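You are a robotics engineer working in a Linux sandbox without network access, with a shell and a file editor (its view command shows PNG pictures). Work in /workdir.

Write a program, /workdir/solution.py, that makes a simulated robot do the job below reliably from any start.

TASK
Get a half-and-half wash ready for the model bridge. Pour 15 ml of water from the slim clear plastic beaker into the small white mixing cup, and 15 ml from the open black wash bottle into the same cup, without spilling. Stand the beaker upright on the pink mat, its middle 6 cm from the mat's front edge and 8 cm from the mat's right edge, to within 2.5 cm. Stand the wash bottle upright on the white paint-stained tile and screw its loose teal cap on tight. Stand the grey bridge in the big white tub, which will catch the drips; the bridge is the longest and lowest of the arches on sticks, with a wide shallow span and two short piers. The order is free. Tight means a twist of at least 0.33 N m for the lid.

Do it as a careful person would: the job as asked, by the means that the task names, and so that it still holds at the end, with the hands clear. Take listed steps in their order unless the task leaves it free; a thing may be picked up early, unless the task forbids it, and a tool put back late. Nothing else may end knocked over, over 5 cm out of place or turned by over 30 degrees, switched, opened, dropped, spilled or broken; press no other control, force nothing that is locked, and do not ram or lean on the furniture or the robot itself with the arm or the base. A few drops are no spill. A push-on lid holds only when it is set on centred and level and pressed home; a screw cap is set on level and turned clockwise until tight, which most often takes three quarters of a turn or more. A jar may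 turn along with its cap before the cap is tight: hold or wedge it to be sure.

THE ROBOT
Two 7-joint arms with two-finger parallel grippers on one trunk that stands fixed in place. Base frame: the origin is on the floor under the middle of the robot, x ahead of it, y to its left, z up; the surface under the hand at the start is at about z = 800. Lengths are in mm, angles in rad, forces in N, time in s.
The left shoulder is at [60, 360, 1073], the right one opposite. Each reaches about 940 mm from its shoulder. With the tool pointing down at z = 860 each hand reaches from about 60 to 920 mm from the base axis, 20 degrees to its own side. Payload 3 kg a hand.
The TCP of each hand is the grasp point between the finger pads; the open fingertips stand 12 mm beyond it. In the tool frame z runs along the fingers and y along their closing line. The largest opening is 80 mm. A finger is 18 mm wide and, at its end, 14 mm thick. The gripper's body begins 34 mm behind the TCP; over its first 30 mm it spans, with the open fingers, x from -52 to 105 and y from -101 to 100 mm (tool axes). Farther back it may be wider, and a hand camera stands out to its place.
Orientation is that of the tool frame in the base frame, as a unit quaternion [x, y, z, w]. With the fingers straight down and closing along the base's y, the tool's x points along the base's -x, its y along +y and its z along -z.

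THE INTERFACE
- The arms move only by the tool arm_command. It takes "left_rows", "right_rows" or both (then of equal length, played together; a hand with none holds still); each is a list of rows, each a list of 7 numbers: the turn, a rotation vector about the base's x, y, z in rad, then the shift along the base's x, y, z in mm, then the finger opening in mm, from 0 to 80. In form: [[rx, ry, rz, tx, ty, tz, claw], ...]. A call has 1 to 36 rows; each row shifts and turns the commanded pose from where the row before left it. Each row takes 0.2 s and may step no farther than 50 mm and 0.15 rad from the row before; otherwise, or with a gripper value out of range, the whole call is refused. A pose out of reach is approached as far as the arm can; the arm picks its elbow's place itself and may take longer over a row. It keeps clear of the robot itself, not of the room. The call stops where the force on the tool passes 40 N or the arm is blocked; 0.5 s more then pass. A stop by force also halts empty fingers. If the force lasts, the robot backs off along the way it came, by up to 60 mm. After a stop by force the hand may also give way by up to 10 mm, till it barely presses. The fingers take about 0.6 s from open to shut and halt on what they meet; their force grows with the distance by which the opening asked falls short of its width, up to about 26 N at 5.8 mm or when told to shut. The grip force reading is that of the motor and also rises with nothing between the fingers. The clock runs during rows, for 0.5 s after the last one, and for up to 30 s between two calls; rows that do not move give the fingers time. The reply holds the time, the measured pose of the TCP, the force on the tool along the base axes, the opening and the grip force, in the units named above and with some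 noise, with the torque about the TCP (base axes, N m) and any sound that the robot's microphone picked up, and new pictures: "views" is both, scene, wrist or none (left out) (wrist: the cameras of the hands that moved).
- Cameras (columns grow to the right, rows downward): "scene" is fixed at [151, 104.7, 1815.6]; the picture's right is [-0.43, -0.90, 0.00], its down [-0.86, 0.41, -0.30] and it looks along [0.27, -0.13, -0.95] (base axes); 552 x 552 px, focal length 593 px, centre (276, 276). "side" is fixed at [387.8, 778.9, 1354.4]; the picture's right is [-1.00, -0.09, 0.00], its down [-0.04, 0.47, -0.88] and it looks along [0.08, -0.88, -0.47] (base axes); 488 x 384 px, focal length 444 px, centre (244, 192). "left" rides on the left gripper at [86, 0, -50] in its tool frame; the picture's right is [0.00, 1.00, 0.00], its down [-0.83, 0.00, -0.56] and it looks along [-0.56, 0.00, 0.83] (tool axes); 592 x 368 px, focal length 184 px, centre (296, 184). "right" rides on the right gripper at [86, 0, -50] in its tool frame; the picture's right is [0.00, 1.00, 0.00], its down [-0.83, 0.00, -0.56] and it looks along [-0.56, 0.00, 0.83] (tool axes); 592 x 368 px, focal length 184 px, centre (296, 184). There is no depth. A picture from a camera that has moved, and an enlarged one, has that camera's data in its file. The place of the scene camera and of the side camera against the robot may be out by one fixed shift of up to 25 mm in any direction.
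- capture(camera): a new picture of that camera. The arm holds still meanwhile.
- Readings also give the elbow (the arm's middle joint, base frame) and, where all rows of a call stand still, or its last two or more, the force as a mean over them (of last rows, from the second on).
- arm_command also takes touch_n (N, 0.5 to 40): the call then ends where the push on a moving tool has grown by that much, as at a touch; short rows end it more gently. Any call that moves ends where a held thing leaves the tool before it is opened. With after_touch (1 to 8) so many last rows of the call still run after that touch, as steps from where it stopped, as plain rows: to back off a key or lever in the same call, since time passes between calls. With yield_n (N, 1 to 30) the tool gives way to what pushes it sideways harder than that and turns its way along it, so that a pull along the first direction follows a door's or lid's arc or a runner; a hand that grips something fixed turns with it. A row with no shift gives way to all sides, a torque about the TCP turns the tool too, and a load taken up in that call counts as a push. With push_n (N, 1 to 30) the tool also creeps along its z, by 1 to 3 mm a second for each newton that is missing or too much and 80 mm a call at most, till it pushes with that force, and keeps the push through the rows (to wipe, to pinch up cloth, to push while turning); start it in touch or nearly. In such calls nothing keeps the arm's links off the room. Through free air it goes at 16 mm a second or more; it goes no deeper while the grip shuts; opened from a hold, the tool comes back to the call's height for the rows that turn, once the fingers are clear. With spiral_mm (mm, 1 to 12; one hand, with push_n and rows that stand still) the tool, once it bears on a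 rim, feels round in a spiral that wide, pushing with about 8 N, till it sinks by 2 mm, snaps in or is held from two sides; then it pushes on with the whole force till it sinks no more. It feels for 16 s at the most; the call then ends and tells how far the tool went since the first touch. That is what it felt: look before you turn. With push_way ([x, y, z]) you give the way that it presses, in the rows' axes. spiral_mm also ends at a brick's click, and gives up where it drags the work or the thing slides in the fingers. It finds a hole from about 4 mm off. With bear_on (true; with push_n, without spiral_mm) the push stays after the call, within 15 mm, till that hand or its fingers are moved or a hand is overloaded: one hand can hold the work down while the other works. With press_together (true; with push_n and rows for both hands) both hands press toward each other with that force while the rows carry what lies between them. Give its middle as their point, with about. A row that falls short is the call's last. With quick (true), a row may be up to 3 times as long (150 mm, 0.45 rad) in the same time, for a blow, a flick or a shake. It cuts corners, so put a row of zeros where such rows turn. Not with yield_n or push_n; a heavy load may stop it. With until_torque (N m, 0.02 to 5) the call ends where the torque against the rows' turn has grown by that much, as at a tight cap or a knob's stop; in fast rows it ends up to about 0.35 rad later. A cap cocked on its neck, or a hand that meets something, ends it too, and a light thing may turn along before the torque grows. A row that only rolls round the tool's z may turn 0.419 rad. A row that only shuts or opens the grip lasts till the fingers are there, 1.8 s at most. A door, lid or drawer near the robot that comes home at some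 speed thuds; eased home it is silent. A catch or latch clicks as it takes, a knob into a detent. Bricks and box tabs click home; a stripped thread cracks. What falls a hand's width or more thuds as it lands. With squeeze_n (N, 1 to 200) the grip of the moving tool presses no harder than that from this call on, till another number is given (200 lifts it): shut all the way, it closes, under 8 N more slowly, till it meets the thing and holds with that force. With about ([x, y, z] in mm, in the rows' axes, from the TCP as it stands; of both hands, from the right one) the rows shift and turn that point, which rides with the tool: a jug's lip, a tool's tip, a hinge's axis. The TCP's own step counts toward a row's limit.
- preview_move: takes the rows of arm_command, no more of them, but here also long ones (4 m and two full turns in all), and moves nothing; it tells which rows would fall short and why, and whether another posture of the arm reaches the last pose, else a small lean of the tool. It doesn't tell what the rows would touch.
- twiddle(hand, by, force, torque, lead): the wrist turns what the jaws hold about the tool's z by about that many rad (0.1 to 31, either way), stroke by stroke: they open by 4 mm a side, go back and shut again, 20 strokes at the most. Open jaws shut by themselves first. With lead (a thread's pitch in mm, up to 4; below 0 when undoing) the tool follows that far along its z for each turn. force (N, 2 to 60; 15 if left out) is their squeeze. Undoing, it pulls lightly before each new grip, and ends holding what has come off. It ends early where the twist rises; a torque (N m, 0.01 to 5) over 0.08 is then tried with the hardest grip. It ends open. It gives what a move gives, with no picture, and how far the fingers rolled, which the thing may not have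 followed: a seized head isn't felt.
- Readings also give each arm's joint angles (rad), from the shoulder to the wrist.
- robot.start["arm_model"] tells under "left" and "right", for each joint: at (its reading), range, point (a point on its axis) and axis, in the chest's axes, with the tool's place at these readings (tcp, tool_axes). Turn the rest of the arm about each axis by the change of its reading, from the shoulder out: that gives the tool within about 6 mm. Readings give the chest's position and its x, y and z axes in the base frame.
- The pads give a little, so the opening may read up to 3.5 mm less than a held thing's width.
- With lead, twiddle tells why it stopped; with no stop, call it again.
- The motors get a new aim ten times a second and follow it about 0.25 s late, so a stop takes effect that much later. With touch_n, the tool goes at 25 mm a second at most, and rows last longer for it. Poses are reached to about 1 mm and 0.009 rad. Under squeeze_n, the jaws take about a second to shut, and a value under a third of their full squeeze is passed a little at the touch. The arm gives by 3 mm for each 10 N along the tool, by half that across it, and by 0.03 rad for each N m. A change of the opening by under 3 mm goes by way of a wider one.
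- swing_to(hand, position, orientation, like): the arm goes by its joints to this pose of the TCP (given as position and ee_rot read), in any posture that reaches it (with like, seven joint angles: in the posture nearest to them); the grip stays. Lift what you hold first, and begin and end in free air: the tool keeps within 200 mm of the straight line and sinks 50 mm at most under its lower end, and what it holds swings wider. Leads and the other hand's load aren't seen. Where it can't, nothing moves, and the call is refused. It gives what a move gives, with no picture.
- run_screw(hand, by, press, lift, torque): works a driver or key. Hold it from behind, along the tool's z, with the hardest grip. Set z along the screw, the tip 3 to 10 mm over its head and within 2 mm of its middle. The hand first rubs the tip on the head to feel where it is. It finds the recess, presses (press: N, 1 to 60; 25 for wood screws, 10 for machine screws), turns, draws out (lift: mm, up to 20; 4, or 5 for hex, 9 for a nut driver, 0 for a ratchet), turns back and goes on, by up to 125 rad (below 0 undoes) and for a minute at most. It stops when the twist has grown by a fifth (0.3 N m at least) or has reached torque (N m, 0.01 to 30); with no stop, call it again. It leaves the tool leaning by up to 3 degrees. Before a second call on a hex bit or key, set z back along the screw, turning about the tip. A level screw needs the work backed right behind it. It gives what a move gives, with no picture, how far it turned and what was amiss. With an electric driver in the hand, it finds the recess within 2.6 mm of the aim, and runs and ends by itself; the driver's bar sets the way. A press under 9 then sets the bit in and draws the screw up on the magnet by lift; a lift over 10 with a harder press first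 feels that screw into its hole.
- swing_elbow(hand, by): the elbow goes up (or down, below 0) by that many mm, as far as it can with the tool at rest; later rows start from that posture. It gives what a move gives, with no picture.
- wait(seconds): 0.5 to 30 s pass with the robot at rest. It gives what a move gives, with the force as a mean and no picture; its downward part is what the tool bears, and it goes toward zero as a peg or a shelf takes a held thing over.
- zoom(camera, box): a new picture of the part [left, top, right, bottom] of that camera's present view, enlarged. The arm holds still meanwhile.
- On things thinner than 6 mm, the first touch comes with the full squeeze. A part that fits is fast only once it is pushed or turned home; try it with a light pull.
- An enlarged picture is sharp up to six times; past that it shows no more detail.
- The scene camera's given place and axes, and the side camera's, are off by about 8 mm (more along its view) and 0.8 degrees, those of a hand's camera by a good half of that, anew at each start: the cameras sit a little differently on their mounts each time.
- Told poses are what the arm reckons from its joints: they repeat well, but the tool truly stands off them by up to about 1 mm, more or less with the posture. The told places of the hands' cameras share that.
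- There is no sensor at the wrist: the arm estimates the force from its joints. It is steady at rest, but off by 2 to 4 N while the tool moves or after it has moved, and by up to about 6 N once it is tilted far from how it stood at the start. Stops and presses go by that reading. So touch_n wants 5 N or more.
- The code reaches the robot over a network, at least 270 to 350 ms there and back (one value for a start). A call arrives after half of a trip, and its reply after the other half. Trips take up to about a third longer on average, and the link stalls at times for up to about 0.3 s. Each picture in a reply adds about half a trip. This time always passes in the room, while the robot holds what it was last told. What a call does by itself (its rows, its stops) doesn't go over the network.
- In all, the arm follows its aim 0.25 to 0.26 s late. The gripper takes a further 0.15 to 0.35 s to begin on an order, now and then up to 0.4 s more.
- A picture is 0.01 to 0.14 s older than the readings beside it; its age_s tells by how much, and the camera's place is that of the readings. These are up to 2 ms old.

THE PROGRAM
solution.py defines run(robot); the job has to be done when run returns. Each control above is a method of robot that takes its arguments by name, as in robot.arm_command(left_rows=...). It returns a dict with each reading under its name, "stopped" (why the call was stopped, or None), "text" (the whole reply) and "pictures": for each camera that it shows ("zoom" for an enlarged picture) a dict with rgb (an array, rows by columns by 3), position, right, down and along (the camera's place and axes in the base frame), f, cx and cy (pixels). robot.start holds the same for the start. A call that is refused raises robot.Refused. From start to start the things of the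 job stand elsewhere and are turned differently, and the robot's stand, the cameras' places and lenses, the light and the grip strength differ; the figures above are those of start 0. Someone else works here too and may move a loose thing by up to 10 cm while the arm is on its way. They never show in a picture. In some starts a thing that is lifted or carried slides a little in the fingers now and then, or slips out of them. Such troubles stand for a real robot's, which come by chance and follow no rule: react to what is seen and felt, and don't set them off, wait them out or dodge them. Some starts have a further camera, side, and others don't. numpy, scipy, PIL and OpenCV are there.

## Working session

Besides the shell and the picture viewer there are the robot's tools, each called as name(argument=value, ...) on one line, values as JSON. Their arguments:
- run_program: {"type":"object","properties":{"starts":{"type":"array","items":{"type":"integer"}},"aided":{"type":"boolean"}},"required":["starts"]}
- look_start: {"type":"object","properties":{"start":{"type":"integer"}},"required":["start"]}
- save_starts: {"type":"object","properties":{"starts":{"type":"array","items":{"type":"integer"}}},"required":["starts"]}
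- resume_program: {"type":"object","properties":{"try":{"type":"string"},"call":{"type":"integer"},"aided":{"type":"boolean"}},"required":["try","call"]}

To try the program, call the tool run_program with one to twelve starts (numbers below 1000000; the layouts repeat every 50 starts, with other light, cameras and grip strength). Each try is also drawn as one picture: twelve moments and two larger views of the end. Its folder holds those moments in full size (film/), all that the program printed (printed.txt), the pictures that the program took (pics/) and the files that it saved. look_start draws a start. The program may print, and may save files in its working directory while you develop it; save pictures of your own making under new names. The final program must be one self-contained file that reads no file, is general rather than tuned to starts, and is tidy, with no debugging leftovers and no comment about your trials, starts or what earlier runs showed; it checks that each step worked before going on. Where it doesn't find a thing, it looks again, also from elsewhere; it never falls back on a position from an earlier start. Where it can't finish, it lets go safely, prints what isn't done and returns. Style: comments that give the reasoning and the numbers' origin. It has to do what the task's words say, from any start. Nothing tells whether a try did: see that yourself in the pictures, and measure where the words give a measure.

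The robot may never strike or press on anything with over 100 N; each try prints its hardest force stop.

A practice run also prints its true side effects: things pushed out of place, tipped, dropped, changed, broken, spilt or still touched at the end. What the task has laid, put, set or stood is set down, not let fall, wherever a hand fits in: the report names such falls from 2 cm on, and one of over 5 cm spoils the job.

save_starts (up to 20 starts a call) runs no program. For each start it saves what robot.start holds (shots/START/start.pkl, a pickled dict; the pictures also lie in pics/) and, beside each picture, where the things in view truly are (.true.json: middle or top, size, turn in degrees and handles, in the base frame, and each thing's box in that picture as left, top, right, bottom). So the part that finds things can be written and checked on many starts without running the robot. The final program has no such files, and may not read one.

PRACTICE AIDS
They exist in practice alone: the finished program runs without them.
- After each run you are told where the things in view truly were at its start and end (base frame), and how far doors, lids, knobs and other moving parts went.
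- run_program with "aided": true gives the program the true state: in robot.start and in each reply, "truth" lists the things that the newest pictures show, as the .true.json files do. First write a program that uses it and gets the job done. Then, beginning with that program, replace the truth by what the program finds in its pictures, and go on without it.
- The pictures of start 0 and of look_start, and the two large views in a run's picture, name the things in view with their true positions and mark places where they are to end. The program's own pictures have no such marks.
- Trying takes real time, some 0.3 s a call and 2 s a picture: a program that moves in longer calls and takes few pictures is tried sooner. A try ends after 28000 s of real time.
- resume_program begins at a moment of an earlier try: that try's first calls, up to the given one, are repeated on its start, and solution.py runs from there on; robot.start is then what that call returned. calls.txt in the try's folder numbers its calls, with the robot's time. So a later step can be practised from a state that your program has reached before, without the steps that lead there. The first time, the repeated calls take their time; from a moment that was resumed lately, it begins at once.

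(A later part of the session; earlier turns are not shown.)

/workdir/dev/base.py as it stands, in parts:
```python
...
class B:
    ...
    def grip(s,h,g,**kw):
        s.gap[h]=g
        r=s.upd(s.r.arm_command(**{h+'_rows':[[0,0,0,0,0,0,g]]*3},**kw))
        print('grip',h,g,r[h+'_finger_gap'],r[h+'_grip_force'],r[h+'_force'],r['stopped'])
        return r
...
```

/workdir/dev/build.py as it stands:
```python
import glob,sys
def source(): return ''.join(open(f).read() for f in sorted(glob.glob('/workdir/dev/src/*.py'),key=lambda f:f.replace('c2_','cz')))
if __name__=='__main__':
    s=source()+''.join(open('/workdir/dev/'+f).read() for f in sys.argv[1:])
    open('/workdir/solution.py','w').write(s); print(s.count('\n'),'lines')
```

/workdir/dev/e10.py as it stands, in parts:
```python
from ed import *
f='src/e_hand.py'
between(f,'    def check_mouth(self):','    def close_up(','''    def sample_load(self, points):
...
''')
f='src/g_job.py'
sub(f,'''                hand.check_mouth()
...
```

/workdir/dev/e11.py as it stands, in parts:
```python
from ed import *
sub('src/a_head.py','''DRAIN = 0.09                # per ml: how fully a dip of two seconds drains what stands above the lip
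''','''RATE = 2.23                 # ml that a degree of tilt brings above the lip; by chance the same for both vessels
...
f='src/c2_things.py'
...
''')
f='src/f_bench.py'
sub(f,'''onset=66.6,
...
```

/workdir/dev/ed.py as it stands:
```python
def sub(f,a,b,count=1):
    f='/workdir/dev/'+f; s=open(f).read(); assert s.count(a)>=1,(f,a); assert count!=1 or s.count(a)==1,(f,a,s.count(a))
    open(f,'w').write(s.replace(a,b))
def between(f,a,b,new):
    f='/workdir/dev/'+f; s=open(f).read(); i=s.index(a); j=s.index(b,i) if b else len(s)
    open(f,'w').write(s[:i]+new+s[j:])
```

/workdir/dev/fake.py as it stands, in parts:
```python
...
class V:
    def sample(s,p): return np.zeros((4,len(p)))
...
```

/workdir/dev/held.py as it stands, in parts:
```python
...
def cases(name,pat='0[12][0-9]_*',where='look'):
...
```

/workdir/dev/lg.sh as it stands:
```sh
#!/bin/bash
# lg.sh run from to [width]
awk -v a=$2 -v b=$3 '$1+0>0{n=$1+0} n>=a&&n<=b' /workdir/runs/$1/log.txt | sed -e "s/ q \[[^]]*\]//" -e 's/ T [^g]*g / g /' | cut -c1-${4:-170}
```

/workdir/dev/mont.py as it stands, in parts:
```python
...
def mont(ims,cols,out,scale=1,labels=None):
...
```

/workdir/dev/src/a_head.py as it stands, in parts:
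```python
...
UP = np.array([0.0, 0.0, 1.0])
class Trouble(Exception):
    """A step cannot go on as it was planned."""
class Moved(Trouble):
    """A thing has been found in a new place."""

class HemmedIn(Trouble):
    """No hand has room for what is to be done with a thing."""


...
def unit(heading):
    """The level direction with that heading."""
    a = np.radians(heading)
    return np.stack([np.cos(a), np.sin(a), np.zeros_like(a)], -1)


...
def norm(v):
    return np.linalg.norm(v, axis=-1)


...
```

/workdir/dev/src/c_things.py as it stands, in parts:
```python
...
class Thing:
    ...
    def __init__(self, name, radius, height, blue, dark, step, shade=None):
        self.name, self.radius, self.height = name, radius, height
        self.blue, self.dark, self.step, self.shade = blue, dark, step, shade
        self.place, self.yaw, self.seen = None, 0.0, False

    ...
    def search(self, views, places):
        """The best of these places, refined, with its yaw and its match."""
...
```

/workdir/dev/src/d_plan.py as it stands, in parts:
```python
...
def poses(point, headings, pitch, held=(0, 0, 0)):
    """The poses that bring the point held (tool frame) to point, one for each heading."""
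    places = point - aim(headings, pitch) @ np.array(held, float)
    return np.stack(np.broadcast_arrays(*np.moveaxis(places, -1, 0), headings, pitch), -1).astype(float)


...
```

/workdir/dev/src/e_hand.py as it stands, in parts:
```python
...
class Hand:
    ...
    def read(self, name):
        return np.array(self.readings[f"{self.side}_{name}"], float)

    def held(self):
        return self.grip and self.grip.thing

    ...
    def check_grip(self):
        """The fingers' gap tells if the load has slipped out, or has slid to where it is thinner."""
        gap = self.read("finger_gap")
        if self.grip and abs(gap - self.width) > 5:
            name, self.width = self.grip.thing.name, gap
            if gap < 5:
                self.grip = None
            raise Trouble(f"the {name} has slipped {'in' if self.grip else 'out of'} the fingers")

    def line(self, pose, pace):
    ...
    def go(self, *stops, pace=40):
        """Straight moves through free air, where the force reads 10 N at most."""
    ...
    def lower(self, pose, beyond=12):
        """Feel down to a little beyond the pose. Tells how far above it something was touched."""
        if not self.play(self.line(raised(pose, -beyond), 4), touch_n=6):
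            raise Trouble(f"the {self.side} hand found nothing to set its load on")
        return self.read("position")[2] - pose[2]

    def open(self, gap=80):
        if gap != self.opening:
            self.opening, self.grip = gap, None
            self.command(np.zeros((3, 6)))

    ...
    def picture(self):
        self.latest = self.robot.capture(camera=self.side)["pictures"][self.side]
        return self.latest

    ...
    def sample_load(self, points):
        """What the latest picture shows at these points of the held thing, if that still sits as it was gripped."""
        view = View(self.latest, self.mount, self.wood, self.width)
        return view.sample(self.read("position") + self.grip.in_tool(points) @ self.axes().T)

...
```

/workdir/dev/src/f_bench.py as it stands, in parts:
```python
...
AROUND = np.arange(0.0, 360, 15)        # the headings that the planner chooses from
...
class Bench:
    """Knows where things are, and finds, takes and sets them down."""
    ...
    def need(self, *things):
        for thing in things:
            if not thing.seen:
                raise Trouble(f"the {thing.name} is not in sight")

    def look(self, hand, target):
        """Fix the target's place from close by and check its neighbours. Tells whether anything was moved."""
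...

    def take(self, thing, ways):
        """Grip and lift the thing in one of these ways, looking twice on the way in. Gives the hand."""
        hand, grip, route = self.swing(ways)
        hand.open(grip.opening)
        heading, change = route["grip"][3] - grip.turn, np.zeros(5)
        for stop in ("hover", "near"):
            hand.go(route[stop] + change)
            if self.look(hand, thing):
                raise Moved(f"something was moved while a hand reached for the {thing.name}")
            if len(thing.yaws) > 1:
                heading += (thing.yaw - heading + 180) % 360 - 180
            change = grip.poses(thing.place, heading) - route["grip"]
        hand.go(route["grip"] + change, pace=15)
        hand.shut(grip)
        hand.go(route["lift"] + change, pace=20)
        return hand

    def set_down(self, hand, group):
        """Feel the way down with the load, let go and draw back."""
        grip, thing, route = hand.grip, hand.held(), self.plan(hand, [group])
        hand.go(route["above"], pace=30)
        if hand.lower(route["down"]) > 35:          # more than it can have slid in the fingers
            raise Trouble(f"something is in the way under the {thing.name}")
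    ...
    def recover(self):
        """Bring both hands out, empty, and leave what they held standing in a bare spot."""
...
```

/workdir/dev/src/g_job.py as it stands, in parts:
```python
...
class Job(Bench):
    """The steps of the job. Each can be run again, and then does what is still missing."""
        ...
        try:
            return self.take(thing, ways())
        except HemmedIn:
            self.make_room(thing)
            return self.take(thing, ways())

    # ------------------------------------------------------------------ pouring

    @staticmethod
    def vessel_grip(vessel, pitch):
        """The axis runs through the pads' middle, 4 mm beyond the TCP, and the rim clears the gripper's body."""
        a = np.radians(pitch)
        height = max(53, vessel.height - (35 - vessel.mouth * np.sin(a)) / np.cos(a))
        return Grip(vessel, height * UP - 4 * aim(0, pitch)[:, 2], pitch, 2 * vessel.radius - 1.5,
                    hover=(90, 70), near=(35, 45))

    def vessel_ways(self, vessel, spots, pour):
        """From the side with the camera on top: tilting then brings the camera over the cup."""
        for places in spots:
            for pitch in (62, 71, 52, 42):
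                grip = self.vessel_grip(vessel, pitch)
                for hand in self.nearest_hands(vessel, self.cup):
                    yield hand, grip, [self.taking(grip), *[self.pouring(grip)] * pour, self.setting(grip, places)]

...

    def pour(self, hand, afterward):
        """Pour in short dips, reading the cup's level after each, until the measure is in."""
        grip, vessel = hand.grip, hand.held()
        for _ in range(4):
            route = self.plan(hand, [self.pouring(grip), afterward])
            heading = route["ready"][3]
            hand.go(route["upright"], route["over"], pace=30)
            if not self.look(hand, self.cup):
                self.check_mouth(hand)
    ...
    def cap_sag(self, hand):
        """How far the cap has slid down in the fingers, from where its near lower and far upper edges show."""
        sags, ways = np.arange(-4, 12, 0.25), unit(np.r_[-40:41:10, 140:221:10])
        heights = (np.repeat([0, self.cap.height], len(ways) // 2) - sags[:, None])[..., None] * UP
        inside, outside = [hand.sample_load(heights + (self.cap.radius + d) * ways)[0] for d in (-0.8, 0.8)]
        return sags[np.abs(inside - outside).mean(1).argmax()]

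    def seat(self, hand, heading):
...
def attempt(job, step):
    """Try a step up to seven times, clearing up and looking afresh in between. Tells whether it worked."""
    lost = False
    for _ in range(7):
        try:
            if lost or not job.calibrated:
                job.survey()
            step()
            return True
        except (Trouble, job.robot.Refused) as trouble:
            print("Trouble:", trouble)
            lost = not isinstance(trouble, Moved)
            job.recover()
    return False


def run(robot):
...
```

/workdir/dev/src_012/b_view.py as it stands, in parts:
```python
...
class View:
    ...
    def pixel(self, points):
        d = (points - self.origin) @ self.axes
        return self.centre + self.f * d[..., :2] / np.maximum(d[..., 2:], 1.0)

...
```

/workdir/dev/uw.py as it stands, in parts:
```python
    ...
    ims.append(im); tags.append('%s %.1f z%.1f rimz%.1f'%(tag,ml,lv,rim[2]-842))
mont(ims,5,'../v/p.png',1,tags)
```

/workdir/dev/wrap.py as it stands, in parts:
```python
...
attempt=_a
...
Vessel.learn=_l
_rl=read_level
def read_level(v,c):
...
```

```bash
cd /workdir/dev; cat held.py; ls ../runs | wc -l; ls ../runs | sed 's/_start.*//' | sort | uniq -c | tr '\n' ' '; grep -l "slip\|slid" ../runs/*/printed.txt | while read f; do echo $(basename $(dirname $f)) $(grep -o "the [a-z ]* has sli[a-z]* [a-z]*" $f | sed 's/the //; s/ has//' | tr '\n' ';'); done
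```

```text
import pickle,glob,sys,re
from build import source
exec(source())
np.set_printoptions(precision=2,suppress=True,linewidth=200)
def cases(name,pat='0[12][0-9]_*',where='look'):
    for d in sorted(glob.glob('../runs/'+pat)):
        try: L=open(d+'/log.txt').readlines()
        except OSError: continue
        for l in L:
            if 'HELD' in l and 'picture' in l:
                n=int(l.split()[0])
                try: P=pickle.load(open(d+'/p%03d.pkl'%n,'rb'))
                except OSError: continue
                if not P.get('grip') or P['grip'][0]!=name: continue
                s=P['side']; v=View(P,P['mount'],P['wood'],P['state'][s+'_finger_gap'])
                p=np.array(P['state'][s+'_position']); M=Rotation.from_quat(P['state'][s+'_ee_rot']).as_matrix()
                _,pt,pitch,turn,_=P['grip']
                m=re.search(r'HELD \[([^]]*)\] tilt (\S+)/(\S+)',l)
                yield d[-3:]+'/%03d'%n,v,(lambda x,p=p,M=M,pt=pt,A=aim(turn,pitch):p+(x-pt)@A@M.T),np.array(m[1].split(),float),float(m[2])-abs(float(m[3])),pitch
if __name__=='__main__':
    rows=[];tags=[]
    for name,r,h in (('beaker',27.5,72),('bottle',14,90)):
        ims=[]
        for tag,v,W,true,dt,pitch in list(cases(name,'024*'))[::2]:
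            rr=np.arange(.5,1.5,.01)[:,None,None]*r; a=unit(np.arange(0,360,2))
            L,B,K,F=v.sample(W(rr*a+h*UP))
            ims.append(np.vstack([cv2.applyColorMap(np.uint8(np.clip(x,0,1)*255),cv2.COLORMAP_TURBO) for x in ((L-2.5)/3,(B+.1)/(.7 if name=='beaker' else 1.4))])); tags.append(tag)
        rows+=ims
    from mont import mont
    mont(rows,10,'../v/c.png',1,tags)
96
      1 004       1 005       1 006       1 007      10 008       1 009       1 010       1 011       2 012       1 013       1 014       4 015      10 016       1 017       1 018       1 019       3 020      10 021       1 022       1 023      10 024       9 025       1 026       1 027       1 028       1 029       1 030       1 031       1 032       1 033       8 034       8 035 025_start177 bottle slipped out;
025_start195 cap slid in;
025_start198 cap slid in;bridge slipped out;
034_start195 bridge slipped out;bridge slipped out;
035_start209 beaker slipped out;
035_start211 cap slid in;cap slid in;cap slid in;cap slid in;bridge slipped out;
035_start215 cap slid in;
```

```bash
cd /workdir/dev; cat > slides.py <<'E'
import glob,re,numpy as np
for d in sorted(glob.glob('../runs/0[12-9][0-9]_*')):
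    try: L=open(d+'/log.txt').readlines()
    except OSError: continue
    step=0; last=0; out=[]; names=['wash','water','beaker','close','bridge']; cur='wash'
    for l in L:
        if l.startswith('--'):
            cur={'pour_wash':'water','pour_water':'beaker','stand_beaker':'close','close_bottle':'bridge','stand_bridge':'x'}[l.split()[1]]
        if '/shut ' in l: last=0
        m=re.search(r'HELD \[([^]]*)\]',l)
        if m:
            v=np.array(m[1].split(),float)
            if abs(v[2]-last)>2.0: out.append('%s@%s:%.0f'%(cur,l.split()[0],v[2]-last))
            last=v[2]
        if 'left the tool' in l: out.append('%s@%s:OUT(%s)'%(cur,l.split()[0],l.split()[1].split('/')[-2]))
    if out: print(d[8:],' '.join(out))
E
python3 slides.py
```

```text
015_start111 bridge@273:-4
015_start122 bridge@193:4
015_start135 bridge@203:4
016_start152 close@117:OUT(tighten) bridge@204:-4 bridge@206:-5
016_start156 bridge@161:-3
021_start169 close@108:2
021_start173 close@112:2
021_start175 close@126:OUT(recover)
021_start177 close@121:-2 bridge@174:OUT(take) bridge@216:-4
021_start178 close@120:OUT(tighten)
021_start179 bridge@157:-3
024_start181 water@65:-25 water@68:5
024_start184 bridge@170:-4
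024_start188 water@67:3 close@134:-3
024_start192 close@89:-6
025_start177 wash@34:OUT(take) close@127:-2
025_start181 bridge@183:-3
025_start192 bridge@173:-2
025_start194 close@141:-7
025_start195 water@75:2 close@95:-4 close@103:-22 bridge@195:-3
025_start198 close@108:-5 close@116:-22 bridge@208:OUT(set_down)
034_start198 water@69:2 close@122:-106
035_start209 water@62:OUT(pour)
035_start211 close@134:-4 bridge@247:OUT(take)
035_start213 bridge@173:-3 bridge@175:-5
035_start215 close@93:-5
```

```bash
cd /workdir/dev; bash lg.sh 024_start181 60 72 190 | grep -v "search\|plan"; echo; bash lg.sh 025_start177 32 37 230| grep -v "search\|plan"; echo;  grep -n "^6[012][ .:]" ../runs/035_start209/calls.txt | cut -c1-300; ls ../runs/035_start209 | head -30 | tr '\n' ' '
```

```text
60 fetch/take/go r 146.7 [441.8, -462.8, 855.2] F [-1.8, 1.3, 1.5] g 79.6 0.1 
61 fetch/take/shut r 148.8 [441.8, -462.8, 855.5] F [-1.7, 1.4, 1.7] g 54.0 44.7 
62 fetch/take/go r 151.2 [441.9, -462.4, 959.2] F [-2.5, 0.0, -1.3] g 54.9 44.6  BEAKER[ 438 -460  915]-33.0/2
63 pour_water/pour/go r 153.7 [469.8, -393.8, 960.0] F [-2.2, -0.8, -0.1] g 54.9 45.0  BEAKER[ 467 -390  916]-62.0/2
64 pour_water/pour/go r 156.2 [464.4, -388.3, 960.4] F [-2.6, 2.3, -1.2] g 54.9 45.4  BEAKER[ 478 -400  920]-65.0/30
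65 pour/look/picture r  HELD [  1.4  -1.  -25. ] tilt 30/30
66 pour_water/pour/go r 159.1 [465.1, -388.8, 882.7] F [-8.7, 2.8, 26.4] g 54.9 45.2  BEAKER[ 478 -401  843]-65.0/29
67 pour_water/pour/go r 160.6 [466.4, -387.6, 877.6] F [-6.9, 5.0, 32.8] g 54.7 45.0  BEAKER[ 478 -400  843]-67.0/31
68 pour/look/picture r  HELD [ -0.8   0.9 -19.6] tilt 32/30
69 pour_water/pour r 168.2 [463.1, -387.5, 871.6] F [-7.0, 6.5, 23.2] g 54.5 45.1  BEAKER[ 478 -404  842]-72.0/42 CUP[ 427 -349  821]-102.0/0
70 pour_water/pour/close_up r  HELD [ -7.9   1.1 -17.9] tilt 43/30
71 pour_water/pour r 175.8 [465.2, -390.1, 870.6] F [-2.2, 2.9, 7.3] g 54.2 45.1  BEAKER[ 480 -407  842]-72.0/44
72 pour_water/pour/close_up r  HELD [ -8.6   1.5 -17.1] tilt 45/30

32 fetch/take/go r 69.7 [454.5, -99.4, 854.2] F [1.0, -1.4, 1.1] g 79.9 0.0 
33 fetch/take/shut r 72.1 [454.6, -99.7, 854.3] F [0.7, -1.1, 1.3] g 42.5 32.4 
34 fetch/take/go r 74.4 [454.0, -99.8, 947.2] F [-1.3, -1.3, 1.5] g 0.0 25.5 stopped in row 8 (right hand): the held thing left the tool BOTTLE[454 -94 845]-3.0/0
35 recover/open r 76.4 [454.0, -99.8, 947.2] F [-0.3, -2.0, 0.7] g 44.4 0.0 
36 recover/go r 77.8 [454.0, -99.8, 960.2] F [-1.0, 0.0, 0.7] g 44.4 0.0 
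37 recover/open r 79.7 [453.9, -99.8, 960.2] F [-0.2, -0.6, 1.3] g 79.9 0.0 

60:60 139.6 s arm_command
61:61 142.0 s arm_command
62:62 144.1 s arm_command
calls.txt film film.png log.txt p002.pkl p004.pkl p007.pkl p009.pkl p011.pkl p013.pkl p017.pkl p019.pkl p021.pkl p023.pkl p029.pkl p031.pkl p037.pkl p039.pkl p041.pkl p042.pkl p044.pkl p045.pkl p056.pkl p058.pkl p067.pkl p069.pkl p071.pkl p073.pkl p077.pkl p079.pkl 
```

```bash
cd /workdir/dev; bash lg.sh 035_start211 88 200 150 | grep -v "plan\|swing\|recover/open" | grep "HELD\|shut\|turn\|lower\|search bottle" | cut -c1-175; python3 - <<'E'
import glob,re,numpy as np,collections
M=collections.defaultdict(list)
for d in sorted(glob.glob('../runs/02[1-9]_*')+glob.glob('../runs/03*')):
    if '035_start209' in d: continue
    try: L=open(d+'/log.txt').readlines()
    except OSError: continue
    for a,b in zip(L,L[1:]):
        if 'take/look/picture' in a and 'search' in b:
            m=re.search(r'search (.*?) 1 \d+ .*\] (\S+) (\S+) err',b)
            if m: M[m[1]].append(float(m[3]))
for k,v in M.items(): print(k,len(v),np.sort(v)[:14],np.median(v))
E
```

```text
93 fetch/take/shut l 221.4 [320.0, 120.2, 814.6] F [1.1, -0.4, 0.5] g 32.5 36.0 
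96 start_thread/look/picture l  HELD [-0.  -0.1 -0.1] tilt 1/-0
    search bottle 1 25 [386.8  29.1 800. ] 0 1.00 err [ 0.8 -0.9]
99 recover/set_down/lower l 238.6 [416.5, 164.9, 814.6] F [0.4, 0.5, 0.3] g 32.5 35.4 stopped in row 29 (left hand): touch CAP[417 165 808]-15.0/0
113 fetch/take/shut l 267.8 [416.4, 164.3, 815.1] F [1.0, -0.3, 1.1] g 32.5 36.4 
116 start_thread/look/picture l  HELD [ 0.4 -0.  -0.4] tilt 0/-0
    search bottle 1 25 [386.9  29.  800. ] 0 1.00 err [ 0.9 -1. ]
119 recover/set_down/lower l 283.9 [415.8, 164.7, 814.8] F [0.4, 1.7, 2.1] g 32.5 36.3 stopped in row 30 (left hand): touch CAP[416 165 808]-15.0/0
131 fetch/take/shut l 308.8 [417.8, 164.6, 814.7] F [1.5, 0.4, 1.0] g 32.5 35.4 
134 start_thread/look/picture l  HELD [ 1.8  0.1 -4.3] tilt 0/1
    search bottle 1 25 [386.8  30.  800. ] 0 1.00 err [0.8 0. ]
137 recover/set_down/lower l 325.9 [415.4, 164.2, 818.4] F [0.6, 0.1, 0.0] g 32.4 35.3 stopped in row 28 (left hand): touch CAP[414 165 808]-71.0/0
149 fetch/take/shut l 352.0 [414.5, 165.1, 814.0] F [3.1, -0.3, -0.9] g 32.9 36.0 
152 start_thread/look/picture l  HELD [-0.2 -0.2  0.9] tilt 1/0
    search bottle 1 25 [386.9  29.2 800. ] 0 1.00 err [ 0.9 -0.8]
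155 recover/set_down/lower l 369.2 [415.3, 165.3, 814.2] F [0.7, -0.1, 0.5] g 32.9 36.4 stopped in row 29 (left hand): touch CAP[415 165 808]-131.0/0
167 fetch/take/shut l 393.6 [417.0, 165.7, 814.3] F [1.1, 1.4, -0.8] g 32.7 35.7 
170 start_thread/look/picture l  HELD [ 1.6 -0.  -0. ] tilt 0/-0
    search bottle 1 25 [387.2  29.4 800. ] 0 1.00 err [ 1.2 -0.6]
174 start_thread/seat/lower l 409.4 [386.0, 29.3, 894.8] F [0.2, 0.7, 1.2] g 32.7 36.3 stopped in row 5 (left hand): touch BOTTLE[384  29 845]-102.0/0
175 close_bottle/start_thread/turn l 412.3 [385.7, 28.6, 893.2] F [1.4, -0.2, 6.1] g 32.7 36.1  BOTTLE[386  30 845]-114.0/0 CAP[386  30 887]94.0/0
180 close_bottle/start_thread/picture l  HELD [ 1.7 -0.1  0.4] tilt 0/0
    search bottle 1 81 None 0 0.00 err 
184 close_bottle/tighten/shut r 430.9 [402.6, -3.1, 1009.8] F [4.6, -0.2, 2.5] g 42.8 36.4  BOTTLE[ 401    1 1035]-83.0/1 CAP[ 401    1 1077]123.0/1
185 close_bottle/tighten/turn l 432.9 [400.8, 0.1, 1082.9] F [-2.2, -0.9, 0.4] g 32.7 36.0 
186 close_bottle/tighten/turn l 434.9 [400.6, -0.1, 1083.1] F [-3.6, -1.5, -1.5] g 32.7 35.9 
187 close_bottle/tighten/turn l 437.0 [400.3, -0.1, 1082.6] F [-3.2, 1.9, -2.1] g 32.7 36.0  CAP[ 402    0 1077]56.0/0
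188 close_bottle/tighten/turn l 439.0 [400.3, 0.2, 1082.5] F [-3.5, 0.1, -1.0] g 32.7 36.0  CAP[ 402    0 1077]34.0/1
189 close_bottle/tighten/turn l 441.1 [400.5, 0.4, 1082.3] F [-4.1, 2.1, -1.7] g 32.7 35.5 
190 close_bottle/tighten/turn l 443.1 [401.2, 1.0, 1082.3] F [-3.5, 0.3, -1.3] g 32.7 36.1 
192 tighten/grip_anew/turn l 447.0 [402.2, 0.1, 1083.4] F [0.7, 0.7, 0.3] g 79.5 0.0 
194 tighten/grip_anew/turn l 449.5 [401.4, -0.4, 1083.5] F [-0.4, 0.9, -1.4] g 79.5 0.1 
197 tighten/grip_anew/shut l 453.8 [401.2, 1.0, 1083.4] F [0.0, -0.3, -0.2] g 32.5 35.6  BOTTLE[ 400    0 1035]-83.0/1 CAP[ 401    0 1076]-9.0/1
198 close_bottle/tighten/turn l 455.8 [400.6, 2.0, 1083.0] F [-0.9, 2.0, -0.3] g 32.5 36.0  BOTTLE[ 400    1 1035]-90.0/0 CAP[ 400    1 1075]-30.0/0
200 tighten/grip_anew/turn l 459.2 [401.0, 1.0, 1083.4] F [0.8, 0.9, -0.5] g 80.0 0.1 
bottle 90 [0.33 0.34 0.45 0.46 0.48 0.5  0.51 0.51 0.53 0.58 0.7  0.73 0.74 0.74] 0.94
beaker 88 [0.68 0.7  0.7  0.71 0.72 0.73 0.74 0.75 0.79 0.79 0.8  0.8  0.81 0.81] 0.88
cap 104 [0.92 0.94 0.97 1.   1.   1.   1.   1.   1.   1.   1.   1.   1.   1.  ] 1.0
bridge 176 [0.34 0.88 0.88 0.88 0.89 0.89 0.89 0.89 0.89 0.89 0.89 0.89 0.89 0.89] 0.91
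fallen bottle 4 [0.84 0.86 0.89 0.94] 0.875
capped bottle 5 [0.87 0.89 0.91 1.   1.  ] 0.91
cup 16 [0.69 0.72 0.73 0.75 0.77 0.82 0.85 0.86 0.95 0.95 0.98 0.98 0.98 0.99] 0.905
```

```bash
cd /workdir/dev; cat mont.py; cat > sag2.py <<'E'
from held import *
from mont import mont
rows=[];tags=[]
for tag,v,W,true,dt,pitch in cases('cap','035_start21[15]'):
    sags, ways = np.arange(-4, 12, 0.25), unit(np.r_[-40:41:10, 140:221:10])
    heights = (np.repeat([0, 16], len(ways) // 2) - sags[:, None])[..., None] * UP
    i,o=[v.sample(W(heights+(17+d)*ways)) for d in(-.8,.8)]
    s=np.abs(i[0]-o[0]); print(tag,true,sags[s.mean(1).argmax()],'near',sags[s[:,:9].mean(1).argmax()],s[:,:9].mean(1).max().round(2),'far',sags[s[:,9:].mean(1).argmax()],s[:,9:].mean(1).max().round(2))
    c=v.pixel(W(np.array([0,0,8.]))).astype(int); k=6; r=36
    im=cv2.resize(v.rgb[c[1]-r:c[1]+r,c[0]-r:c[0]+r,::-1],None,fx=k,fy=k,interpolation=cv2.INTER_CUBIC)
    for p in v.pixel(W(heights[s.mean(1).argmax()]+17*ways)): cv2.circle(im,tuple(np.int32((p-c+r+.5)*k)),1,(0,0,255),-1)
    rows.append(im);tags.append(tag)
mont(rows,4,'../v/p.png',1,tags)
E
python3 sag2.py
```

```text
import sys,pickle,numpy as np,cv2,glob
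def load(f):
    if f.endswith('.pkl'): return pickle.load(open(f,'rb'))['rgb'][:,:,::-1]
    return cv2.imread(f)
def mont(ims,cols,out,scale=1,labels=None):
    ims=[cv2.resize(np.ascontiguousarray(i),None,fx=scale,fy=scale,interpolation=cv2.INTER_AREA if scale<1 else cv2.INTER_CUBIC) if scale!=1 else i for i in ims]
    h=max(i.shape[0] for i in ims); w=max(i.shape[1] for i in ims)
    rows=(len(ims)+cols-1)//cols
    W=np.zeros((h*rows,w*cols,3),np.uint8)
    for k,i in enumerate(ims):
        if i.ndim==2: i=np.dstack([i]*3)
        W[h*(k//cols):h*(k//cols)+i.shape[0],w*(k%cols):w*(k%cols)+i.shape[1]]=i
        if labels: cv2.putText(W,str(labels[k]),(w*(k%cols)+3,h*(k//cols)+13),0,0.45,(0,255,255),1)
    cv2.imwrite(out,W)
if __name__=='__main__':
    out,cols,scale=sys.argv[1],int(sys.argv[2]),float(sys.argv[3])
    fs=sys.argv[4:]
    mont([load(f) for f in fs],cols,'/workdir/v/'+out+'.png',scale,[f.split('/')[-1][:-4] for f in fs])
211/096 [-0.  -0.1 -0.1] 10.25 near 10.25 0.42 far 0.75 0.21
211/116 [ 0.4 -0.  -0.4] 10.0 near 10.0 0.4 far 1.0 0.22
211/134 [ 1.8  0.1 -4.3] 4.75 near 10.75 0.44 far 5.25 0.24
211/152 [-0.2 -0.2  0.9] 11.0 near 11.0 0.38 far 0.25 0.21
211/170 [ 1.6 -0.  -0. ] 1.0 near 10.25 0.41 far 1.0 0.21
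215/093 [ 0.1 -0.7 -5.2] 2.75 near 2.75 0.87 far 5.0 0.66
215/111 [1.7 0.1 0.1] -1.0 near -0.75 0.45 far 0.0 0.26
```

View /workdir/v/p.png

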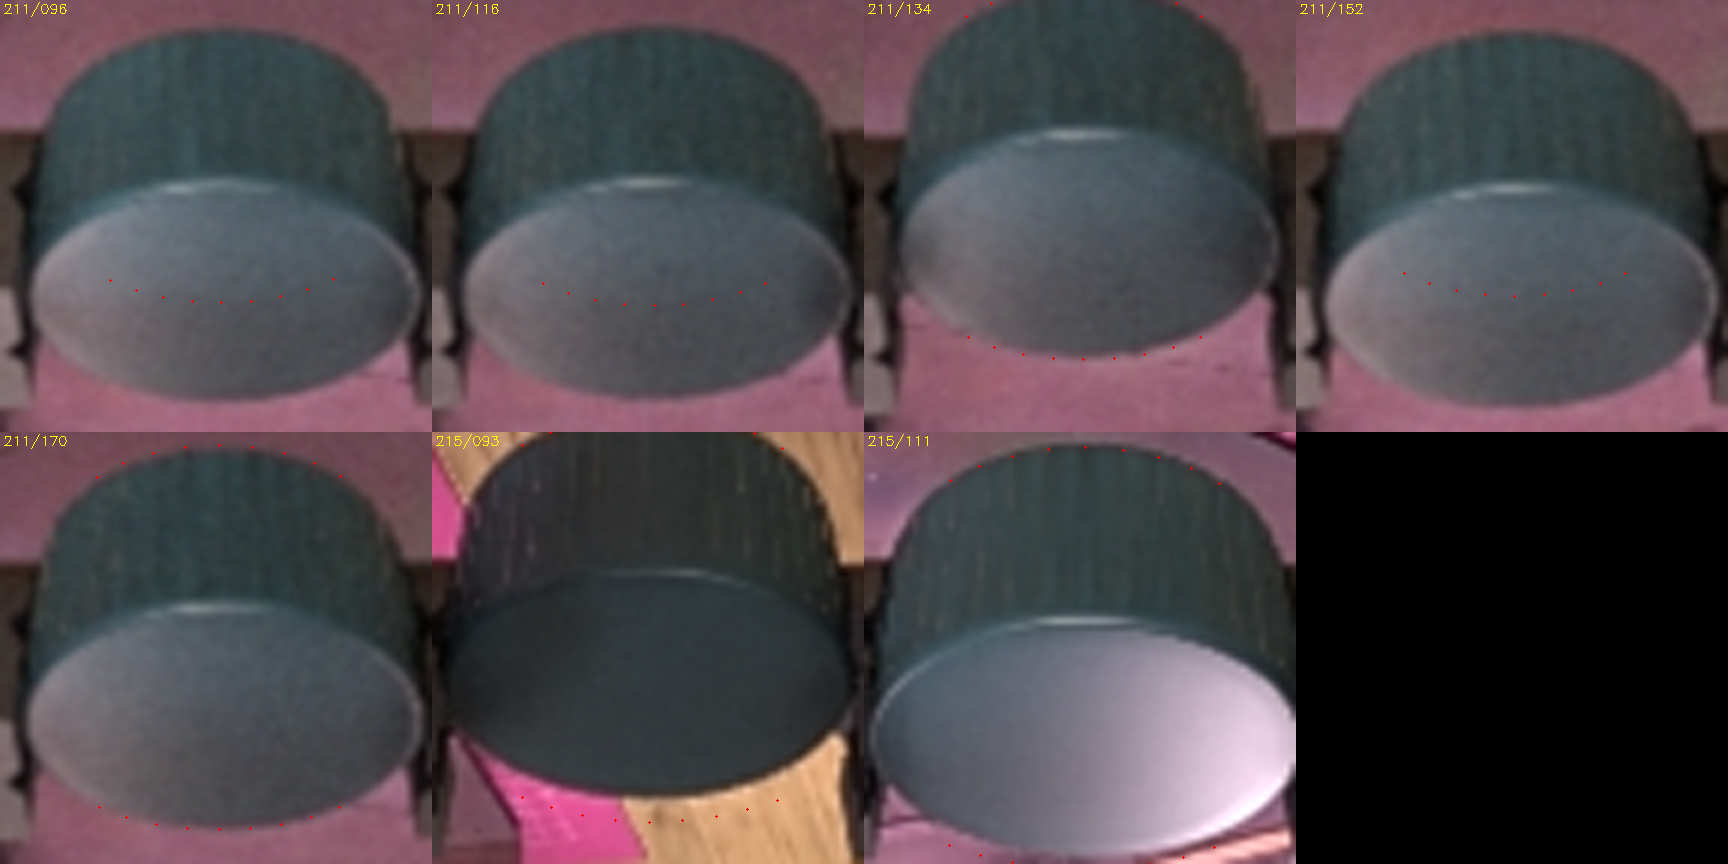

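```bash
cd /workdir/dev; cat > sag3.py <<'E'
from held import *
R=[]
for tag,v,W,true,dt,pitch in cases('cap','0[123][0-9]_*'):
    if pitch or abs(true[2])>12 or abs(dt)>5: continue
    sags, ways = np.arange(-4, 12, 0.25), unit(np.r_[-40:41:10, 140:221:10])
    heights = (np.repeat([0, 16], len(ways) // 2) - sags[:, None])[..., None] * UP
    i,o=[v.sample(W(heights+(17+d)*ways)) for d in(-.8,.8)]
    s=np.abs(i[0]-o[0]); c=np.linalg.norm((i-o)[:3],axis=0)
    r=[sags[s.mean(1).argmax()],sags[c.mean(1).argmax()],sags[np.sqrt(c).mean(1).argmax()],sags[np.log(c+.05).mean(1).argmax()]]
    i,o=[v.sample(W(heights+(17+d)*ways)) for d in(-1.5,1.5)]; c=np.linalg.norm((i-o)[:3],axis=0)
    r+=[sags[np.sqrt(c).mean(1).argmax()],sags[np.log(c+.05).mean(1).argmax()]]
    R.append([-true[2],true[0],*r])
    if max(abs(np.array(r)+true[2]))>2.2 or true[2]<-2: print(tag,true,r)
R=np.array(R); print(len(R)); E=R[:,2:]-R[:,:1]; print(E.mean(0),E.std(0),abs(E).max(0)); E=E-.55*R[:,1:2];  print(E.mean(0),E.std(0),abs(E).max(0))
E
python3 sag3.py
```

```text
156/109 [ 1.9 -0.4  0.1] [np.float64(2.25), np.float64(2.25), np.float64(2.25), np.float64(2.25), np.float64(2.0), np.float64(2.0)]
162/094 [-2.2  0.2  0.9] [np.float64(-2.75), np.float64(-3.25), np.float64(-3.25), np.float64(-3.0), np.float64(-3.0), np.float64(-3.0)]
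192/089 [ 1.  -0.2 -5.5] [np.float64(5.75), np.float64(5.75), np.float64(5.75), np.float64(5.75), np.float64(5.75), np.float64(5.75)]
177/127 [-0.3  0.3 -2.3] [np.float64(2.0), np.float64(2.0), np.float64(2.5), np.float64(2.5), np.float64(2.5), np.float64(2.75)]
192/093 [ 0.1 -0.6 -0. ] [np.float64(10.75), np.float64(0.0), np.float64(0.0), np.float64(0.0), np.float64(1.25), np.float64(1.25)]
195/095 [-0.3 -0.7 -4. ] [np.float64(5.0), np.float64(5.0), np.float64(5.0), np.float64(5.0), np.float64(4.75), np.float64(4.75)]
198/108 [ 2.3  0.9 -4.7] [np.float64(6.0), np.float64(5.75), np.float64(5.75), np.float64(5.75), np.float64(6.0), np.float64(6.0)]
206/094 [-1.1 -0.7  0. ] [np.float64(-2.25), np.float64(-2.25), np.float64(-2.25), np.float64(-0.25), np.float64(-0.75), np.float64(-0.75)]
211/096 [-0.  -0.1 -0.1] [np.float64(10.25), np.float64(-1.0), np.float64(0.25), np.float64(0.25), np.float64(0.25), np.float64(0.25)]
211/116 [ 0.4 -0.  -0.4] [np.float64(10.0), np.float64(-1.0), np.float64(0.25), np.float64(0.5), np.float64(0.5), np.float64(0.5)]
211/134 [ 1.8  0.1 -4.3] [np.float64(4.75), np.float64(4.75), np.float64(4.75), np.float64(4.75), np.float64(5.0), np.float64(5.0)]
211/152 [-0.2 -0.2  0.9] [np.float64(11.0), np.float64(-1.25), np.float64(-0.25), np.float64(-0.25), np.float64(-0.25), np.float64(-0.25)]
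215/093 [ 0.1 -0.7 -5.2] [np.float64(2.75), np.float64(2.75), np.float64(2.75), np.float64(4.75), np.float64(4.5), np.float64(4.25)]
79
[ 0.52 -0.2   0.13  0.35  0.42  0.47] [2.56 1.05 0.99 0.78 0.75 0.71] [11.9   2.45  2.45  2.35  2.15  2.15]
[ 0.44 -0.28  0.05  0.27  0.34  0.39] [2.52 0.92 0.85 0.68 0.66 0.65] [12.01  2.51  2.51  2.25  2.25  2.25]
```

```bash
cd /workdir/dev; python3 - <<'E'
from ed import *
F='src/f_bench.py'; G='src/g_job.py'; H='src/e_hand.py'
sub(G,'''        inside, outside = [hand.sample_load(heights + (self.cap.radius + d) * ways)[0] for d in (-0.8, 0.8)]
        return sags[np.abs(inside - outside).mean(1).argmax()]
''','''        inside, outside = [hand.sample_load(heights + (self.cap.radius + d) * ways)[:3] for d in (-1.5, 1.5)]
        # The logarithm lets a faint step all along both edges outweigh a strong one in the background.
        return sags[np.log(np.linalg.norm(inside - outside, axis=0) + 0.05).mean(1).argmax()]
''')
between(G,'''    @staticmethod
    def check_mouth''','''    def pour(self''','''    def check_mouth(self, hand):
        if self.has_slid(hand):
            raise Moved(f"the {hand.held().name} has slid in the fingers")

''')
sub(F,'''    def take(self, thing, ways):''','''    @staticmethod
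    def has_slid(hand):
        """A vessel that has slid far in the fingers shows the bench where its mouth should be."""
        vessel = hand.held()
        _, blue, _, free = hand.sample_load(0.88 * vessel.mouth * unit(AROUND) + vessel.height * UP)
        return free @ (blue < 0.07) > 0.5 * free.sum()

    def take(self, thing, ways):''')
sub(F,'''        hand.go(route["lift"] + change, pace=20)
''','''        hand.go(route["lift"] + change, pace=20)
        if isinstance(thing, Vessel):
            hand.picture()
            if self.has_slid(hand):         # hanging by its rim, it would not bear being carried
                hand.lower(route["grip"] + change)
                hand.open()
                raise Moved(f"the {thing.name} has slid in the fingers")
''')
sub('src/a_head.py','''class HemmedIn(Trouble):''','''class Spoilt(Trouble):
    """Trying again would not put it right."""


class HemmedIn(Trouble):''')
sub('src/c_things.py','self.place, self.yaw, self.seen = None, 0.0, False','self.place, self.yaw, self.seen, self.spilt = None, 0.0, False, False')
sub(H,'''            name, self.width = self.grip.thing.name, gap
            if gap < 5:
                self.grip = None
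            raise Trouble(f"the {name} has slipped {'in' if self.grip else 'out of'} the fingers")
''','''            thing, self.width = self.held(), gap
            if gap < 5:
                self.grip = None
                # Anywhere but over its own place, an open vessel has fallen from the carrying height.
                thing.spilt = isinstance(thing, Vessel) and norm((self.read("position") - thing.place)[:2]) > 20
            raise Trouble(f"the {thing.name} has slipped {'in' if self.grip else 'out of'} the fingers")
''')
sub(F,'''        for thing in things:
            if not thing.seen:
''','''        for thing in things:
            if thing.spilt:
                raise Spoilt(f"the {thing.name} has been dropped")
            if not thing.seen:
''')
sub(G,'''            job.recover()
    return False''','''            job.recover()
            if isinstance(trouble, Spoilt):
                break
    return False''')
s=open('wrap.py').read()
s=s.replace('''_rl=read_level''','''_hs=Bench.has_slid
def _h(hand):
    v=hand.held(); _,b,_,f=hand.sample_load(0.88*v.mouth*unit(AROUND)+v.height*UP)
    print('    mouth',v.name,'%.2f'%(f@(b<.07)/f.sum()),np.int32(100*np.percentile(b[f>.5],[10,30,50,70,90])),file=_R.log); return _hs(hand)
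Bench.has_slid=staticmethod(_h)
_rl=read_level''')
open('wrap.py','w').write(s)
open('t_skip.py','w').write("SKIP=('close_bottle','stand_bridge')\n")
E
python3 build.py wrap.py t_skip.py
```

```text
1757 lines
```

run_program(starts=[209,181,177], aided=true)

```text
start 209: the program ran to its end; ended at 198 s after 86 calls; force stops 0; side effects: none; picture: runs/036_start209/film.png
truly, at the start (base frame, mm): water beaker middle [420.0, -363.0, 836.0], turned 41.0 degrees; mixing cup middle [367.0, -260.0, 821.0], turned -153.0 degrees; craft mat middle [850.0, 20.0, 792.0], turned -90.0 degrees; wash bottle middle [329.0, -103.0, 845.0], turned 108.0 degrees; palette tile middle [378.0, 8.0, 803.0], turned -149.0 degrees; low model bridge arch middle [821.0, 159.0, 810.0], turned -104.0 degrees; slop tub middle [452.0, 288.0, 840.0], turned 154.0 degrees; booth fan switch middle [756.0, 142.0, 1181.0], turned to -24.0 degrees (shut -24.0, open 24.0); booth light switch middle [770.0, 88.0, 1181.0], turned to 24.0 degrees (shut -24.0, open 24.0); flat paintbrush middle [705.0, -340.0, 806.0], turned 86.0 degrees; left-hand brick wing wall middle [645.0, -174.0, 806.0], turned -87.0 degrees; mixing cup middle [760.0, -390.0, 823.0], turned -70.0 degrees; lid middle [370.0, 170.0, 808.0], turned -90.0 degrees; right-hand brick wing wall middle [640.0, -105.0, 806.0], turned -93.0 degrees
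truly, at the end (base frame, mm): water beaker middle [613.0, -370.0, 838.0], turned 138.0 degrees; mixing cup middle [367.0, -260.0, 821.0], turned -153.0 degrees; craft mat middle [850.0, 20.0, 792.0], turned -90.0 degrees; wash bottle middle [332.0, -135.0, 845.0], turned 109.0 degrees; palette tile middle [378.0, 8.0, 803.0], turned -149.0 degrees; low model bridge arch middle [821.0, 159.0, 810.0], turned -104.0 degrees; slop tub middle [452.0, 288.0, 840.0], turned 154.0 degrees; sponge middle [595.0, 650.0, 816.0]
truly, parts that move: booth fan switch turns from -24 (shut) to 24 (open) degrees: -24 at the start, -24 to -24 on the way, -24 at the end; booth light switch turns from -24 (shut) to 24 (open) degrees: 24 at the start, 24 to 24 on the way, 24 at the end; airbrush trigger slides from 0 (shut) to 4 (open) mm: -0 at the start, -0 to -0 on the way, -0 at the end
bo 71.2:4.1 | bo 76.1:15.7 | be 50.9:8.8 | be 53.8:12.1 | be 54.8:15.0 |

start 181: the program ran to its end; ended at 204 s after 86 calls; force stops 0; side effects: none; picture: runs/036_start181/film.png
truly, at the start (base frame, mm): water beaker middle [438.0, -460.0, 836.0], turned -29.0 degrees; mixing cup middle [428.0, -351.0, 821.0], turned -102.0 degrees; craft mat middle [900.0, -30.0, 792.0], turned -90.0 degrees; wash bottle middle [494.0, 17.0, 845.0], turned 8.0 degrees; palette tile middle [440.0, -165.0, 803.0], turned -64.0 degrees; low model bridge arch middle [871.0, 109.0, 810.0], turned -104.0 degrees; slop tub middle [453.0, 297.0, 840.0], turned 10.0 degrees; booth fan switch middle [806.0, 92.0, 1181.0], turned to -24.0 degrees (shut -24.0, open 24.0); booth light switch middle [820.0, 38.0, 1181.0], turned to 24.0 degrees (shut -24.0, open 24.0); left-hand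 brick wing wall middle [832.0, 274.0, 811.0], turned -121.0 degrees; left-hand stone wing wall middle [787.0, 335.0, 811.0], turned -85.0 degrees; left-hand brick wing wall middle [695.0, -224.0, 806.0], turned -87.0 degrees; right-hand brick wing wall middle [690.0, -154.0, 806.0], turned -93.0 degrees; right-hand stone wing wall middle [695.0, -82.0, 806.0], turned -88.0 degrees; lid middle [420.0, 120.0, 808.0], turned -90.0 degrees; stone tunnel portal middle [978.0, 205.0, 833.0], turned -92.0 degrees
truly, at the end (base frame, mm): water beaker middle [659.0, -421.0, 838.0], turned -113.0 degrees; mixing cup middle [428.0, -351.0, 821.0], turned -102.0 degrees; craft mat middle [900.0, -30.0, 792.0], turned -90.0 degrees; wash bottle middle [378.0, 0.0, 845.0], turned -14.0 degrees; palette tile middle [440.0, -165.0, 803.0], turned -64.0 degrees; low model bridge arch middle [871.0, 109.0, 810.0], turned -104.0 degrees; slop tub middle [453.0, 297.0, 840.0], turned 10.0 degrees
truly, parts that move: booth fan switch turns from -24 (shut) to 24 (open) degrees: -24 at the start, -24 to -24 on the way, -24 at the end; booth light switch turns from -24 (shut) to 24 (open) degrees: 24 at the start, 24 to 24 on the way, 24 at the end; airbrush trigger slides from 0 (shut) to 4 (open) mm: -0 at the start, -0 to -0 on the way, -0 at the end
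bo 71.2:6.8 | bo 75.3:15.0 | be 50.9:3.7 | be 56.0:12.9 | be 56.1:16.8 |

start 177: the program ran to its end; ended at 192 s after 83 calls; force stops 0; side effects: none; picture: runs/036_start177/film.png
truly, at the start (base frame, mm): water beaker middle [499.0, -345.0, 836.0], turned -55.0 degrees; mixing cup middle [377.0, -362.0, 821.0], turned 3.0 degrees; craft mat middle [850.0, 20.0, 792.0], turned -90.0 degrees; wash bottle middle [453.0, -97.0, 845.0], turned 5.0 degrees; palette tile middle [369.0, 11.0, 803.0], turned -18.0 degrees; low model bridge arch middle [821.0, 159.0, 810.0], turned -104.0 degrees; slop tub middle [448.0, 367.0, 840.0], turned 159.0 degrees; booth fan switch middle [756.0, 142.0, 1181.0], turned to -24.0 degrees (shut -24.0, open 24.0); booth light switch middle [770.0, 88.0, 1181.0], turned to 24.0 degrees (shut -24.0, open 24.0); flat paintbrush middle [705.0, -340.0, 806.0], turned 86.0 degrees; left-hand brick wing wall middle [645.0, -174.0, 806.0], turned -87.0 degrees; mixing cup middle [760.0, -390.0, 823.0], turned -70.0 degrees; right-hand brick wing wall middle [640.0, -104.0, 806.0], turned -93.0 degrees; left-hand brick wing wall middle [792.0, -188.0, 806.0], turned -92.0 degrees; lid middle [370.0, 170.0, 808.0], turned -90.0 degrees; right-hand stone wing wall middle [645.0, -32.0, 806.0], turned -88.0 degrees
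truly, at the end (base frame, mm): water beaker middle [609.0, -370.0, 838.0], turned 22.0 degrees; mixing cup middle [377.0, -362.0, 821.0], turned 3.0 degrees; craft mat middle [850.0, 20.0, 792.0], turned -90.0 degrees; wash bottle middle [390.0, -165.0, 845.0], turned 49.0 degrees; palette tile middle [369.0, 11.0, 803.0], turned -18.0 degrees; low model bridge arch middle [821.0, 159.0, 810.0], turned -104.0 degrees; slop tub middle [448.0, 367.0, 840.0], turned 159.0 degrees; sponge middle [595.0, 650.0, 816.0]
truly, parts that move: booth fan switch turns from -24 (shut) to 24 (open) degrees: -24 at the start, -24 to -24 on the way, -24 at the end; booth light switch turns from -24 (shut) to 24 (open) degrees: 24 at the start, 24 to 24 on the way, 24 at the end; airbrush trigger slides from 0 (shut) to 4 (open) mm: -0 at the start, -0 to -0 on the way, -0 at the end
bo 71.2:6.8 | bo 75.3:14.7 | be 50.9:2.9 | be 56.5:16.7 |
```

```bash
cd /workdir/dev; grep -h -B1 "  mouth" ../runs/036_*/log.txt | grep -A1 "take/picture" | grep -v "^--" | cut -c1-120; cat mkstates.py; ls t_*; ls ../runs/035_start209/state*; cat > t_slid.py <<'E'
def _run(robot):
    job=Job(robot); hand=job.hands[1]; hand.heading=180; hand.opening=0
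    g=job.vessel_grip(job.beaker,62); hand.grip=g; hand.width=g.width
    hand.picture(); print(job.has_slid(hand))
    print(hand.lower(g.poses(job.beaker.place,180.))); hand.open(); job.recover(); attempt(job,job.pour_water)
E
python3 mkstates.py 035_start209/61; python3 build.py wrap.py t_state.py t_slid.py
```

```text
35 fetch/take/picture r  HELD [-0.2 -0.4 -0.2] tilt 0/0
    mouth bottle 0.00 [72 75 78 79 80]
63 fetch/take/picture r  HELD [-0.4 -0.1  0.3] tilt 1/-0
    mouth beaker 0.00 [12 13 14 15 15]
34 fetch/take/picture r  HELD [-0.1  0.1 -0.3] tilt 0/-0
    mouth bottle 0.00 [86 89 95 96 98]
62 fetch/take/picture r  HELD [ 1.  -0.7  0.3] tilt 0/-0
    mouth beaker 0.00 [12 13 13 14 14]
35 fetch/take/picture r  HELD [ 0.9  0.2 -1.1] tilt 0/-0
    mouth bottle 0.00 [44 56 77 78 81]
63 fetch/take/picture r  HELD [ 0.8 -0.3 -0.5] tilt 1/-0
    mouth beaker 0.00 [15 16 17 17 18]
import sys,base64,pickle,zlib,re
# mkstates.py run/NNN ... -> t_state.py, chosen by the robot's time
S={}
for a in sys.argv[1:]:
    r,n=a.split('/'); s=pickle.load(open('../runs/%s/state%03d.pkl'%(r,int(n)),'rb'))
    s['things']={k:{x:y for x,y in v.items() if x in('place','yaw','seen','poured','stood','blue','dark')} for k,v in s['things'].items()}
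    S[float(open('../runs/%s/calls.txt'%r).readlines()[int(n)-1].split()[1])]=s
print(list(S))
open('t_state.py','w').write('''
import base64,zlib
_STATES=_pk.loads(zlib.decompress(base64.b64decode("%s")))
_run1=run
def run(robot):
    global STATE
    STATE=_STATES[min(_STATES,key=lambda t:abs(t-robot.start['time']))]; _run1(robot)
'''%base64.b64encode(zlib.compress(pickle.dumps(S))).decode())
t_dump.py
t_fallen.py
t_model.py
t_seat.py
t_skip.py
t_state.py
t_water.py
../runs/035_start209/state024.pkl
../runs/035_start209/state052.pkl
../runs/035_start209/state084.pkl
../runs/035_start209/state113.pkl
../runs/035_start209/state143.pkl
../runs/035_start209/state174.pkl
../runs/035_start209/state203.pkl
../runs/035_start209/state232.pkl
../runs/035_start209/state242.pkl
../runs/035_start209/state272.pkl
../runs/035_start209/state302.pkl
../runs/035_start209/state333.pkl
../runs/035_start209/state365.pkl
../runs/035_start209/state397.pkl
../runs/035_start209/state429.pkl
../runs/035_start209/state434.pkl
../runs/035_start209/state511.pkl
../runs/035_start209/state549.pkl
1768 linesTraceback (most recent call last):
  File "/workdir/dev/mkstates.py", line 5, in <module>
    r,n=a.split('/'); s=pickle.load(open('../runs/%s/state%03d.pkl'%(r,int(n)),'rb'))
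                                    ~~~~^^^^^^^^^^^^^^^^^^^^^^^^^^^^^^^^^^^^^^^^^^^^
FileNotFoundError: [Errno 2] No such file or directory: '../runs/035_start209/state061.pkl'
```

```bash
cd /workdir/dev; python3 mkstates.py 035_start209/52; python3 build.py wrap.py t_state.py t_slid.py
```

```text
[123.8]
1768 lines
```

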